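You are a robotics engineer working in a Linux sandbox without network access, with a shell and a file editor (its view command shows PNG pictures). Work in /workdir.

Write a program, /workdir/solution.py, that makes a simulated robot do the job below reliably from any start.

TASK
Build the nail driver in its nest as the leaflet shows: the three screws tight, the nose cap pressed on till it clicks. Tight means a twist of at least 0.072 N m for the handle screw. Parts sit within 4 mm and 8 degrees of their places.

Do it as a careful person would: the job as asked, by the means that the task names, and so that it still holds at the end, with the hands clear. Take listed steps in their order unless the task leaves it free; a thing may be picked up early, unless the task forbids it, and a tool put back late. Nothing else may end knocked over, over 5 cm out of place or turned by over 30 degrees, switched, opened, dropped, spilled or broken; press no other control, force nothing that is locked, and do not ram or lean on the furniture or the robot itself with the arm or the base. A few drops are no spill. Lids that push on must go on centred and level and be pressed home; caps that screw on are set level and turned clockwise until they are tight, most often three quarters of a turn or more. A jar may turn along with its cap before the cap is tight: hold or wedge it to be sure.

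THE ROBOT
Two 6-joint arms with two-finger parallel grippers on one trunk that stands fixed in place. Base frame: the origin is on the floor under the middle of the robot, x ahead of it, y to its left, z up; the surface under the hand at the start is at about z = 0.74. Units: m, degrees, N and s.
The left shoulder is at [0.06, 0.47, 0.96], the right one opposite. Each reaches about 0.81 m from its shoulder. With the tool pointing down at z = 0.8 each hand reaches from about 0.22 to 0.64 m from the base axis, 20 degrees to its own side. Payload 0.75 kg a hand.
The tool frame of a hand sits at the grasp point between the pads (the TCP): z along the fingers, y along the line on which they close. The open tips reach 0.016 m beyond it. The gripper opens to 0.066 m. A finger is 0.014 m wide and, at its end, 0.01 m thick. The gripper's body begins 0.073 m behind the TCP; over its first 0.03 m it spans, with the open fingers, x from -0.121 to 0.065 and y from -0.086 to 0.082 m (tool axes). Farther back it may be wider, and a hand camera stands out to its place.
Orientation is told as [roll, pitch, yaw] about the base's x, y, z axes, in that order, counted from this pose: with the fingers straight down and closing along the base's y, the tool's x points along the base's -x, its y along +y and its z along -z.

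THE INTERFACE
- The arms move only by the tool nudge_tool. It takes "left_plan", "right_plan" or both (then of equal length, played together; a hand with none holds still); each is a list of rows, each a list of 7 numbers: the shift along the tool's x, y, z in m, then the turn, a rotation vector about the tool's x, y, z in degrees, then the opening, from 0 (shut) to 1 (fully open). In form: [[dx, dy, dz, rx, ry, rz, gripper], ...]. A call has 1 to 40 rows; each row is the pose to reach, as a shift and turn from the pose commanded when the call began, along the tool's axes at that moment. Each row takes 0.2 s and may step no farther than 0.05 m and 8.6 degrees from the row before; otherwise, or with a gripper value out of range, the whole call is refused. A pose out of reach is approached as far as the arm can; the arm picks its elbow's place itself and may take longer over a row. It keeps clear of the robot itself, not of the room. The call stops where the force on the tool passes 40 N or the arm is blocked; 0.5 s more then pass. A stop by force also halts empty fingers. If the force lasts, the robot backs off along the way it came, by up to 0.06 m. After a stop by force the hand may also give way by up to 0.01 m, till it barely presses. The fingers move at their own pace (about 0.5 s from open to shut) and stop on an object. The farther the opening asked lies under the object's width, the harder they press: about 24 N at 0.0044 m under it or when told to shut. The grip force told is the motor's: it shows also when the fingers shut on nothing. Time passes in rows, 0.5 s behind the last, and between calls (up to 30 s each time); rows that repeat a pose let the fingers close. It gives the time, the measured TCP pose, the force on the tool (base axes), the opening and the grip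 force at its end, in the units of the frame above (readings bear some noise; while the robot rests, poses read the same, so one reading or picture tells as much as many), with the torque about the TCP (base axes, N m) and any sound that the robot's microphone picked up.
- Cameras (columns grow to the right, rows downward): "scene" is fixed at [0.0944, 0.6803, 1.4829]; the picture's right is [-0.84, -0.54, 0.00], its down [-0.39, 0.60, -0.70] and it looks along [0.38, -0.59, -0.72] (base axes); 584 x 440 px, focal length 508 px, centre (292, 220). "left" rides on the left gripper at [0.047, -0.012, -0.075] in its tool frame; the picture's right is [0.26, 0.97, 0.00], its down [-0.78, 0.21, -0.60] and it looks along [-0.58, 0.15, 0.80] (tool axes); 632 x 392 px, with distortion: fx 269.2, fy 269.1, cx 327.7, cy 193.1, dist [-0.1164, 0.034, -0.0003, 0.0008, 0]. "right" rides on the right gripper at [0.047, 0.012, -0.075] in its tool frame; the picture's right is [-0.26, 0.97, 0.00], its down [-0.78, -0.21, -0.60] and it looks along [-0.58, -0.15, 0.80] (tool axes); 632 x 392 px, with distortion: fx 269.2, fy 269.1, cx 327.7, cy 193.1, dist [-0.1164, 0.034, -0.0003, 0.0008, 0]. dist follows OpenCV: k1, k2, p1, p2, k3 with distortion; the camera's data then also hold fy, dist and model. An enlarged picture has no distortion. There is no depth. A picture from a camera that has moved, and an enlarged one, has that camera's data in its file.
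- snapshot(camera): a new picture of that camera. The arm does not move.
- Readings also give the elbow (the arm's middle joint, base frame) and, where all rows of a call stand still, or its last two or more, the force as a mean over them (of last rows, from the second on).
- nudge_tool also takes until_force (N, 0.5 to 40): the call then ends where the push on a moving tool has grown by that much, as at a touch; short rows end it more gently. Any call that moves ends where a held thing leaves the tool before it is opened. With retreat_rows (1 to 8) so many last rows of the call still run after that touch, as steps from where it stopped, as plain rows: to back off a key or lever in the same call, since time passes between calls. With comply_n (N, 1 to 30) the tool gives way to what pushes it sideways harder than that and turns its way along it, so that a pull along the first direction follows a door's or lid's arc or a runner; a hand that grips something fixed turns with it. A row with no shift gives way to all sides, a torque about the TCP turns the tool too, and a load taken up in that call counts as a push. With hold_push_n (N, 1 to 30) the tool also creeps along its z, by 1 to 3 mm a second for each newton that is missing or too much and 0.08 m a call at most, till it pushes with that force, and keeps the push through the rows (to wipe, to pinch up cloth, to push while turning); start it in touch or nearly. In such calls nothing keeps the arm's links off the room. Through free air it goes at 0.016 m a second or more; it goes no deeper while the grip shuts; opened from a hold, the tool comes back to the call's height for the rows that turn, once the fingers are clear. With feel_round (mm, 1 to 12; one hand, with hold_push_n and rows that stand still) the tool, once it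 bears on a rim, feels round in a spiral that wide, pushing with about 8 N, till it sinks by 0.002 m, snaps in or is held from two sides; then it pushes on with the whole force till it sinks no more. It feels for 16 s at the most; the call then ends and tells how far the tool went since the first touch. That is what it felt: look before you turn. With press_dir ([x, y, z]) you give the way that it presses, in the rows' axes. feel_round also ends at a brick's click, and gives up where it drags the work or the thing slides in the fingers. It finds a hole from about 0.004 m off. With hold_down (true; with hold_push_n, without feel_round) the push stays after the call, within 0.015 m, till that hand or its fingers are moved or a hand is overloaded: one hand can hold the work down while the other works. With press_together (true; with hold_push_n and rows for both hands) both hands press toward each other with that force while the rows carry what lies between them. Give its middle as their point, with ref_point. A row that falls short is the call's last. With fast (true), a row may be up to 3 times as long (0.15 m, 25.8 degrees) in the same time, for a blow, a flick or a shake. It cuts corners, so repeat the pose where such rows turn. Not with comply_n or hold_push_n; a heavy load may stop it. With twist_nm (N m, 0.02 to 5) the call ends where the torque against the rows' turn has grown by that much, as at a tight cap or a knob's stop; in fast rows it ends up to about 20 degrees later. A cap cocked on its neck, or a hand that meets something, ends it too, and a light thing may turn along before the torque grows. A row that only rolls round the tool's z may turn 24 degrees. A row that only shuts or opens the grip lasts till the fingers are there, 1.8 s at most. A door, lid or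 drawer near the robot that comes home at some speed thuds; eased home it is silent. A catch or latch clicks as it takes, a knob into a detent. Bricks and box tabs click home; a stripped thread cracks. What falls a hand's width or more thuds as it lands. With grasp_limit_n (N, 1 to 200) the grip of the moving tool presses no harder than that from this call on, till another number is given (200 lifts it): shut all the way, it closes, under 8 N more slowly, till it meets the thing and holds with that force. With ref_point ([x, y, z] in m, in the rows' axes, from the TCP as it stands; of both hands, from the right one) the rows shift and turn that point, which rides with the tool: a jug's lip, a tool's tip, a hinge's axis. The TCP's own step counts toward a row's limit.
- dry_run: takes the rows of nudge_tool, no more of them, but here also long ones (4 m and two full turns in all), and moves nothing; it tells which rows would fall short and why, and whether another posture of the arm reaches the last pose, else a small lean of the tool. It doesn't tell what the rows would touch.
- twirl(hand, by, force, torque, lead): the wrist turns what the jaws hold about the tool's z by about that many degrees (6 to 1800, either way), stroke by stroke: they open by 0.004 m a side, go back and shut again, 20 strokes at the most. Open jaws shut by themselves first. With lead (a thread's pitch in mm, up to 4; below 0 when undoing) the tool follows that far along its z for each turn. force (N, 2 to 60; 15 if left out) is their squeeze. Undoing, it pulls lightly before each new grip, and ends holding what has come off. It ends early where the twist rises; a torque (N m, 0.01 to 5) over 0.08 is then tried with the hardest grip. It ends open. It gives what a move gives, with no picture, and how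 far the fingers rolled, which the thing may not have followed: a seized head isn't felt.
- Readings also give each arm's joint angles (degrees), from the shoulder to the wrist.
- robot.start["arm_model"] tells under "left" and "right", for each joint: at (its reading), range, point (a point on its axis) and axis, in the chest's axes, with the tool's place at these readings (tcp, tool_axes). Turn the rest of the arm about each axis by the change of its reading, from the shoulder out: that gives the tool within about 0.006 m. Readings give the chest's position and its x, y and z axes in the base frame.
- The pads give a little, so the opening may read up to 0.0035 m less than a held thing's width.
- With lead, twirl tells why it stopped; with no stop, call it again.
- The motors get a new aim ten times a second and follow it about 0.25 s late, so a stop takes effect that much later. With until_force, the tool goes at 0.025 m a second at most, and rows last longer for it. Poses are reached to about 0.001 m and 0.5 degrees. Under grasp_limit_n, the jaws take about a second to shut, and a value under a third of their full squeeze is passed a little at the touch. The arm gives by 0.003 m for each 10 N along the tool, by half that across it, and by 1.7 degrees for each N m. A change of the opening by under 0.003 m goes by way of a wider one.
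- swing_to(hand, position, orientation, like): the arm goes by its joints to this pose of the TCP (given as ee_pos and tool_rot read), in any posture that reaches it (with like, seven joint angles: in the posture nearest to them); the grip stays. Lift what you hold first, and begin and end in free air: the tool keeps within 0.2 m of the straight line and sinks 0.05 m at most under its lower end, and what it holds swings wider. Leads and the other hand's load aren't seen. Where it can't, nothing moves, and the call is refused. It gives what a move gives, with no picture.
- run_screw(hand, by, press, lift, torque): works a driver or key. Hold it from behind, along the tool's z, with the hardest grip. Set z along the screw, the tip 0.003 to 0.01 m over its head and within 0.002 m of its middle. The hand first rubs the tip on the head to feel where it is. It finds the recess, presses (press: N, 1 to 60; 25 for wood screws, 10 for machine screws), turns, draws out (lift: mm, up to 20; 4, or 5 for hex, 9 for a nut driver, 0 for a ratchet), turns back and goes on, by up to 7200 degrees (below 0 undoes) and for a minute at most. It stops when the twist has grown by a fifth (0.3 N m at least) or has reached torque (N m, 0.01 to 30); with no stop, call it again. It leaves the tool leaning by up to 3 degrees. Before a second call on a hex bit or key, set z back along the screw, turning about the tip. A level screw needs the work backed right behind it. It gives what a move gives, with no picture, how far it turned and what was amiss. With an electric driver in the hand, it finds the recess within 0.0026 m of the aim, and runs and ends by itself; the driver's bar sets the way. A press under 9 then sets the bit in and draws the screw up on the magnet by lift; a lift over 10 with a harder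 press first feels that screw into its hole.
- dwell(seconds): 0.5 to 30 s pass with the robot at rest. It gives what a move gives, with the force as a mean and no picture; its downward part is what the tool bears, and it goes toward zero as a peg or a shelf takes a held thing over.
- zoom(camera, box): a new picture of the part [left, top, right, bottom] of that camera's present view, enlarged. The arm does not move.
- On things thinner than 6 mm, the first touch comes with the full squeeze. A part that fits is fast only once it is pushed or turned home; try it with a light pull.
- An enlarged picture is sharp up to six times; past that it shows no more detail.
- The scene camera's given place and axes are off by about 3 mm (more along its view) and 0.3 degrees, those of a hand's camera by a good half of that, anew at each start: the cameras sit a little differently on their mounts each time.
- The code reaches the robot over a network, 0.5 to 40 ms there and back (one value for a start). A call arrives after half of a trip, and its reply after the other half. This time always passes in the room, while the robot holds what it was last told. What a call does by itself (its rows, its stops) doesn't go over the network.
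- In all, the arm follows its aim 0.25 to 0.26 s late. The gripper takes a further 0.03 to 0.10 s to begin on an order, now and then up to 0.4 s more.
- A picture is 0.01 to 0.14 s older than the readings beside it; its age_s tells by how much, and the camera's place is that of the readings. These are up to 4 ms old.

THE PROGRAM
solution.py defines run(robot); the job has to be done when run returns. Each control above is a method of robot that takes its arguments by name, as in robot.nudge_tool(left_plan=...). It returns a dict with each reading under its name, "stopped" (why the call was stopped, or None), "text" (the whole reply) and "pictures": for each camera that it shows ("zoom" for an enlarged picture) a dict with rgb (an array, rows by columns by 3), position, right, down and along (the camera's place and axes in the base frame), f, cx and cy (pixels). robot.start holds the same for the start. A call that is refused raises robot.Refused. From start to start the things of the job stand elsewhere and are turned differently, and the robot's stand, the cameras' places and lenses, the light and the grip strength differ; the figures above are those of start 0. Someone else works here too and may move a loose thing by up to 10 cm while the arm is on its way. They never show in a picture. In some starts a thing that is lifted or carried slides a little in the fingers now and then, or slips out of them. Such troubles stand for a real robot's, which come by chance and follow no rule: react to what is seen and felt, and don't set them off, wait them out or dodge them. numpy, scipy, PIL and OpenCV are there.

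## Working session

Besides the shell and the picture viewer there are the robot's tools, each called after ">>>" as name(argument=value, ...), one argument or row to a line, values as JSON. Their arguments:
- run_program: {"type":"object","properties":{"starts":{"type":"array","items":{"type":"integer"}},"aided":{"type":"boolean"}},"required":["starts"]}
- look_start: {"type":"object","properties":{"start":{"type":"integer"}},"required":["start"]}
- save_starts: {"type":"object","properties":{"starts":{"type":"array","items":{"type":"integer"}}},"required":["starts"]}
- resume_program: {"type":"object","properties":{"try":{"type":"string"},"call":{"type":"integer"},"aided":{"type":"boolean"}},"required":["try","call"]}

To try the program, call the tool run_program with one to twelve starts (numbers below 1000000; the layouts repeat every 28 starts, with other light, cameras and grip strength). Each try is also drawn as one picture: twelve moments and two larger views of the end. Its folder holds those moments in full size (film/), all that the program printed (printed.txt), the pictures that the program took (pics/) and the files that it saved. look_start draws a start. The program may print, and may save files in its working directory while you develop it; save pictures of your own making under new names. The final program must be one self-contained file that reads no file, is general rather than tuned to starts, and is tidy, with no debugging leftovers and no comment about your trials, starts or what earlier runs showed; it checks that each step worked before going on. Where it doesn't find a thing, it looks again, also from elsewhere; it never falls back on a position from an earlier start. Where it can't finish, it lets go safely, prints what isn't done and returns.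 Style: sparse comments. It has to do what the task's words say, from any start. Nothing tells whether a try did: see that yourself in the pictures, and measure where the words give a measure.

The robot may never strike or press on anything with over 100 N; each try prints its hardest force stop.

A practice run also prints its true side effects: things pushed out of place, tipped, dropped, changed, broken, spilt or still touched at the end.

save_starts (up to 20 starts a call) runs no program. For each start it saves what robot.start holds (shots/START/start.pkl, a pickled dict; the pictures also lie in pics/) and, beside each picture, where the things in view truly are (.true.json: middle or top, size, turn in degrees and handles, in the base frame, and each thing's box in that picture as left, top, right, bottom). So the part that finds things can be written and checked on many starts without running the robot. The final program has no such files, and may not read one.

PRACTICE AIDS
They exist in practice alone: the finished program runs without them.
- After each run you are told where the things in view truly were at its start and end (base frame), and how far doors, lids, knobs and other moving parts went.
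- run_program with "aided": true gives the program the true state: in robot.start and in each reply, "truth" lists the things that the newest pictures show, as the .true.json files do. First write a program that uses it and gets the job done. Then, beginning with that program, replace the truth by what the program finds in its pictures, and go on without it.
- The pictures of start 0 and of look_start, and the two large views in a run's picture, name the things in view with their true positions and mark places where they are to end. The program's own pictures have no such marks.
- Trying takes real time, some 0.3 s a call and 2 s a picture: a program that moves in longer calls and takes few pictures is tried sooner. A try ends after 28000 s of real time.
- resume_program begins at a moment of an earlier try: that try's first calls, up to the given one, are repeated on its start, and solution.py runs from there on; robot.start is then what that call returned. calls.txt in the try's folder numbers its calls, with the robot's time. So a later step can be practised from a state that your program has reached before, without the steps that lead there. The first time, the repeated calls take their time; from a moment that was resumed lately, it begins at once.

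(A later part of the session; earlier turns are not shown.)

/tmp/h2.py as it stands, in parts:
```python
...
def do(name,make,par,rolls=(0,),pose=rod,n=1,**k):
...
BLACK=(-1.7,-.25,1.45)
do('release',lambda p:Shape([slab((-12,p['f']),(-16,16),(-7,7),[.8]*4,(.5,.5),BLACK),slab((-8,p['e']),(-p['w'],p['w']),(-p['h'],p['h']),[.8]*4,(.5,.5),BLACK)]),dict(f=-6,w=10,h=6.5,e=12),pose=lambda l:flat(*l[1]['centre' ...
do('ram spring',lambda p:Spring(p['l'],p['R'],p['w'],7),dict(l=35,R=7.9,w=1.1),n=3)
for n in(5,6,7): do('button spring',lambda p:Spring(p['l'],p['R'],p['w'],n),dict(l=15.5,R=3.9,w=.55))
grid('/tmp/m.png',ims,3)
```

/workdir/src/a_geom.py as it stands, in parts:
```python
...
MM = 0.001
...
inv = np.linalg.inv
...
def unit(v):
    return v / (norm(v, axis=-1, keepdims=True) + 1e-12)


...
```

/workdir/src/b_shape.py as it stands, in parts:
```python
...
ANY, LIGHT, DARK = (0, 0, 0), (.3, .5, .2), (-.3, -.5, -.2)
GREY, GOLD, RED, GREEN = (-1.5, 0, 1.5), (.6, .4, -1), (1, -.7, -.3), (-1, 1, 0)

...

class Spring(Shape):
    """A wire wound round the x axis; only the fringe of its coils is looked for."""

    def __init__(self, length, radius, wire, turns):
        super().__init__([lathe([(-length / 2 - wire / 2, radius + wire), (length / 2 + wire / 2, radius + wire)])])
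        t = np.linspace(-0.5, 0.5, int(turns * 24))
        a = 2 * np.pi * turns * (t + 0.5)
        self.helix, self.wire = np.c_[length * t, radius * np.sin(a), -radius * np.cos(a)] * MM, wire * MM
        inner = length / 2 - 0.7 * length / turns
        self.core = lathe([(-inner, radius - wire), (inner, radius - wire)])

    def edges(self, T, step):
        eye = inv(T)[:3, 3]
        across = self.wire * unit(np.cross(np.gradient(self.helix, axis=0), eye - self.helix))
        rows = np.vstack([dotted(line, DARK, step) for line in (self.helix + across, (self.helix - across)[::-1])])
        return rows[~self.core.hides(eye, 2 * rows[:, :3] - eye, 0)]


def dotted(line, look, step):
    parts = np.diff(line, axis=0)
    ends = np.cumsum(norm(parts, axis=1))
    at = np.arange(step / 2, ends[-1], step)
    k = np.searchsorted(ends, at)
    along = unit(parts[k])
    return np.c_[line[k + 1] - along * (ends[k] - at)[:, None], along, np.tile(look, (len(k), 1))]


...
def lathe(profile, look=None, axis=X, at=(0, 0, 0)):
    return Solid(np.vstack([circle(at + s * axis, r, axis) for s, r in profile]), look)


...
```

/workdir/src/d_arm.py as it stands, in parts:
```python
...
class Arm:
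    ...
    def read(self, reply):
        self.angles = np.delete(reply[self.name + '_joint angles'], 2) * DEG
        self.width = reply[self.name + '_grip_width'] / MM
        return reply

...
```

View /tmp/m.png

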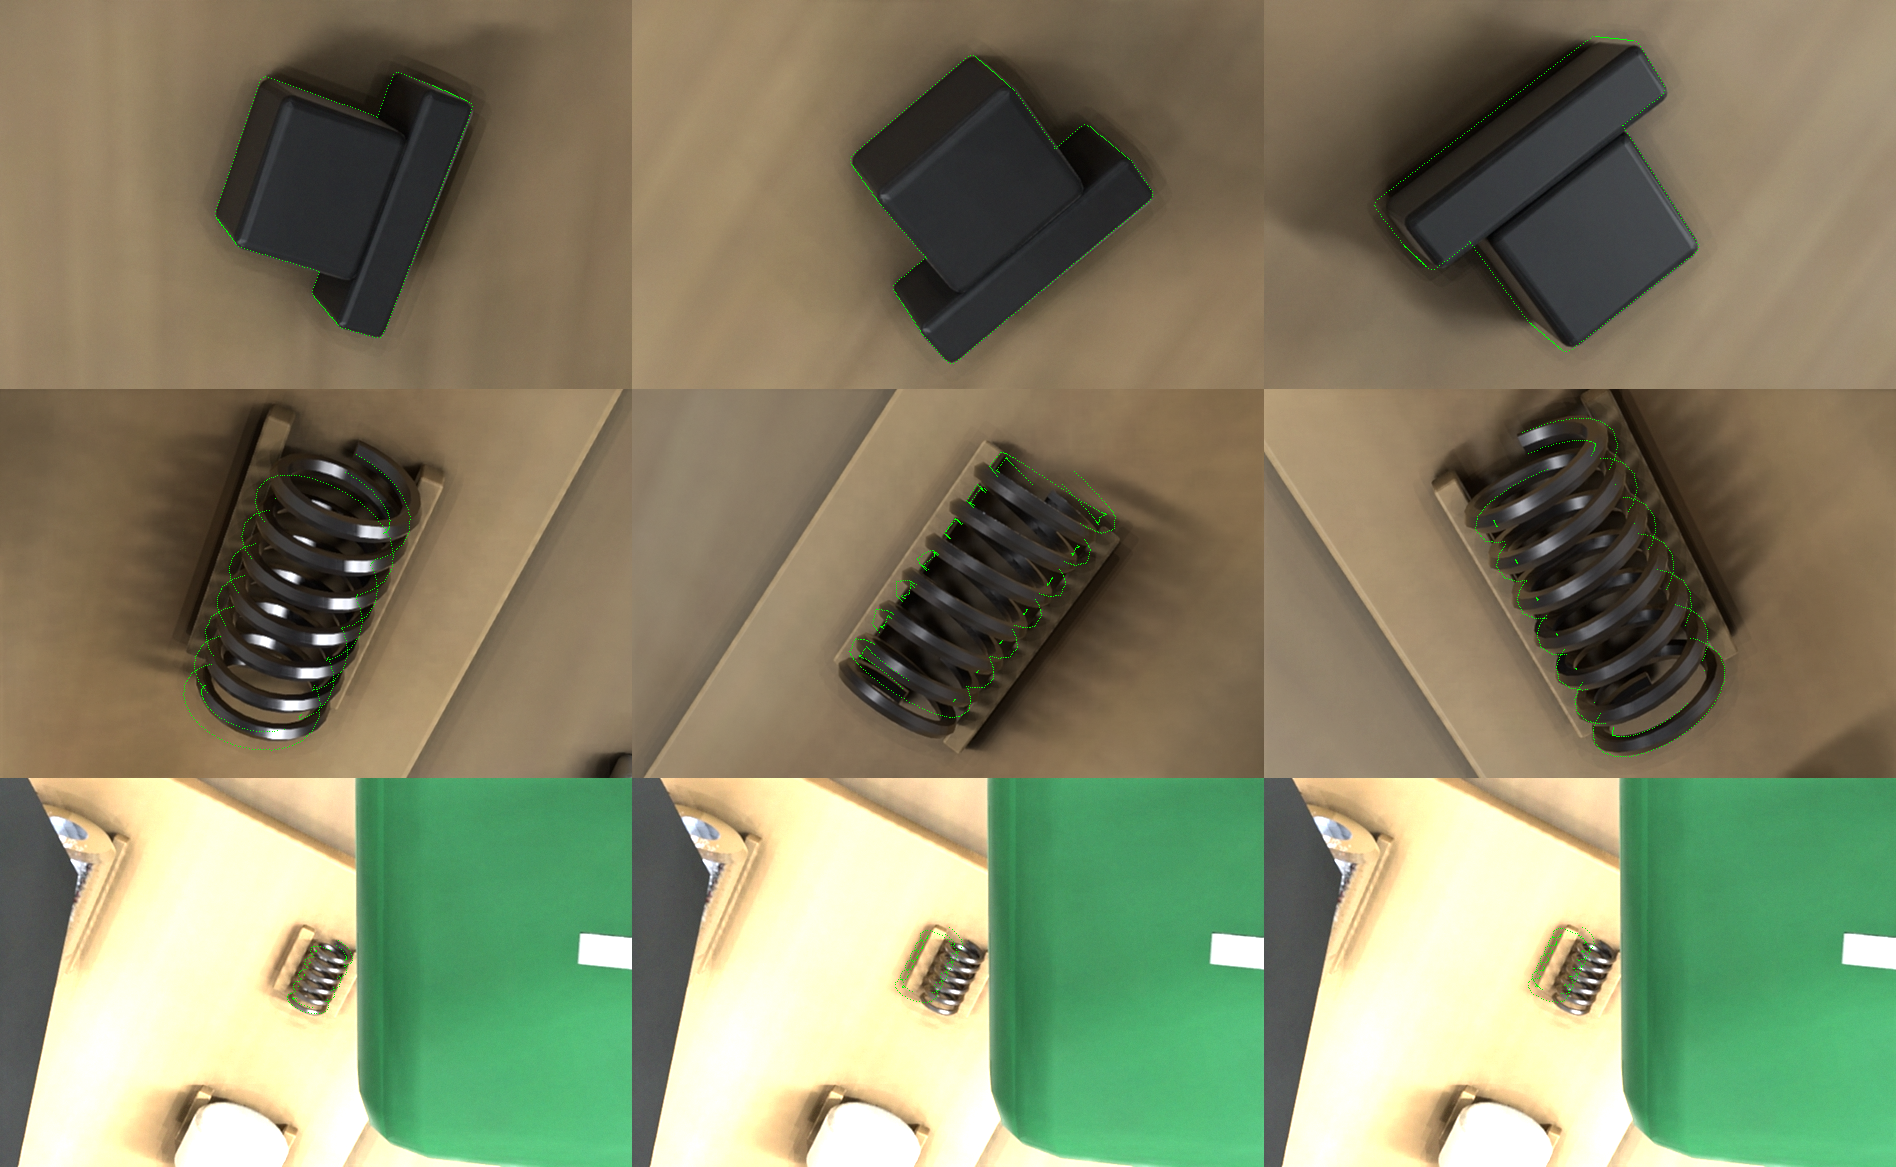

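```bash
cd /workdir; python3 - <<'E'
s=open('/workdir/src/b_shape.py').read()
a=s.index('class Spring(');b=s.index('def dotted(')
s=s[:a]+'''class Spring(Shape):
    """A wire wound round the x axis; the shining outer face of its coils is looked for."""

    def __init__(self, length, radius, face, turns):
        super().__init__([lathe([(-length / 2 - face, radius), (length / 2 + face, radius)])])
        t = np.linspace(-0.5, 0.5, int(turns * 24))
        a = 2 * np.pi * turns * (t + 0.5)
        helix = np.c_[length * t, radius * np.sin(a), -radius * np.cos(a)]
        self.borders = (helix - face * X) * MM, (helix + face * X)[::-1] * MM

    def edges(self, T, step):
        rows = np.vstack([dotted(line, STEEL, step) for line in self.borders])
        outward, sight = rows[:, 1:3], inv(T)[1:3, 3] - rows[:, 1:3]
        return rows[np.sum(unit(outward) * unit(sight), axis=1) > 0.45]


'''+s[b:]
s=s.replace("GREY, GOLD,","BLACK, STEEL = (-1.7, -.25, 1.45), (-1.2, .2, 1.4)\nGREY, GOLD,")
open('/workdir/src/b_shape.py','w').write(s)
s=open('/tmp/h2.py').read()
s=s.replace("dict(l=35,R=7.9,w=1.1)","dict(l=35,R=9,w=.6)").replace("dict(l=15.5,R=3.9,w=.55)","dict(l=15.5,R=4.5,w=.3)")
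a=s.index("do('release");b=s.index("do('ram spring")
s=s[:a]+s[b:]
open('/tmp/h2.py','w').write(s)
E
python3 /tmp/h2.py | grep -v "step 0.[1-9]"
```

```text
ram spring
good 0.305 step 1.00
good 0.578 step 0.06
good 0.588 step 0.07
l=36.94(0.18) R=8.87(0.09) w=0.73(0.01)
[[-4.94  1.85  0.37  0.02 -0.15 -0.31]
 [ 4.55  2.24 -0.3  -0.02  0.23  0.94]
 [ 5.35  2.08  0.4   0.01  0.18  0.01]]
button spring
good 0.811 step 0.05
good 0.798 step 0.08
l=13.78(0.20) R=4.32(0.30) w=0.53(0.04)
[[-1.07  0.32  0.06 -0.01  0.02  0.22]]
button spring
good 0.811 step 0.09
good 0.794 step 0.08
good 0.760 step 0.02
l=16.36(0.20) R=4.41(0.35) w=0.55(0.04)
[[ 0.24  0.41 -0.   -0.01 -0.   -0.54]]
button spring
good 0.469 step 0.08
good 0.456 step 0.06
l=15.09(0.20) R=4.32(0.50) w=0.45(0.05)
[[ 0.12  0.55 -0.02 -0.02 -0.04 -0.1 ]]
```

View /tmp/m.png

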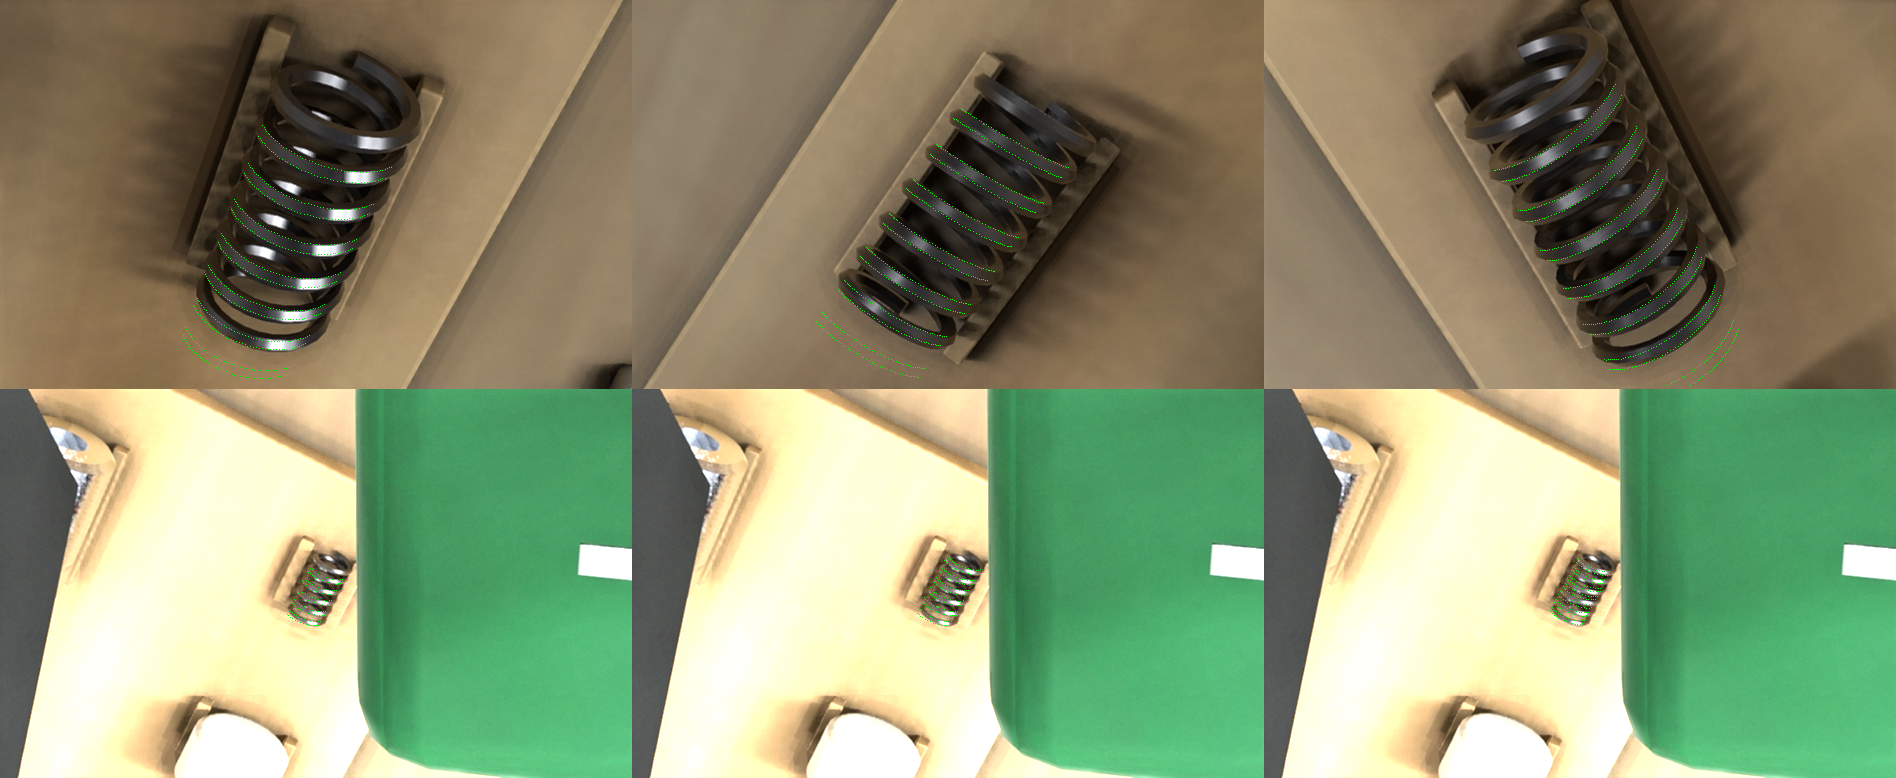

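```bash
cd /workdir; sed -i 's/dict(l=35,R=9,w=.6)/dict(l=36.9,R=8.9,w=.73)/; s/for n in(5,6,7)/for n in(6,)/; s/dict(l=15.5,R=4.5,w=.3)/dict(l=16.4,R=4.4,w=.45)/' /tmp/h2.py; sed -i "s/^grid(/do('screw',lambda p:Shape([lathe([(-14.5,p['r']-.5),(-14,p['r']),(11,p['r'])],GREY,Z),lathe([(p['h'],p['R']),(p['h2'],p['R']),(14.5,p['R2'])],GREY,Z)]),dict(r=2.4,h=10.5,R=4.5,h2=12.5,R2=3.4),pose=lambda l:flat(*l[1]['centre'],0),n=3)\ngrid(/" /tmp/h2.py; python3 /tmp/h2.py | grep -v "step 0.[1-9]"
```

```text
ram spring
good 0.583 step 0.07
good 0.597 step 0.04
good 0.591 step 0.04
good 0.601 step 0.05
l=36.80(0.17) R=8.66(0.08) w=0.74(0.01)
[[ 0.03  1.75  0.29 -0.02  0.41 -0.02]
 [-0.73  2.41 -0.01 -0.    0.04  1.01]
 [ 0.28  2.24  0.37 -0.03 -0.29  0.42]]
button spring
good 0.798 step 0.04
good 0.816 step 0.05
good 0.779 step 0.06
l=16.28(0.20) R=4.31(0.42) w=0.55(0.04)
[[ 0.17  0.31 -0.01  0.   -0.03 -0.12]]
screw
good 0.267 step 0.05
good 0.272 step 0.08
r=2.50(0.03) h=11.18(0.52) R=4.49(0.08) h2=12.66(0.54) R2=3.80(0.32)
[[-1.55 -1.13  0.14 -0.   -0.07  0.07]
 [ 0.41 -0.06 -0.21  0.67 -0.46  0.04]
 [ 0.    0.    0.   -0.   -0.    0.  ]]
```

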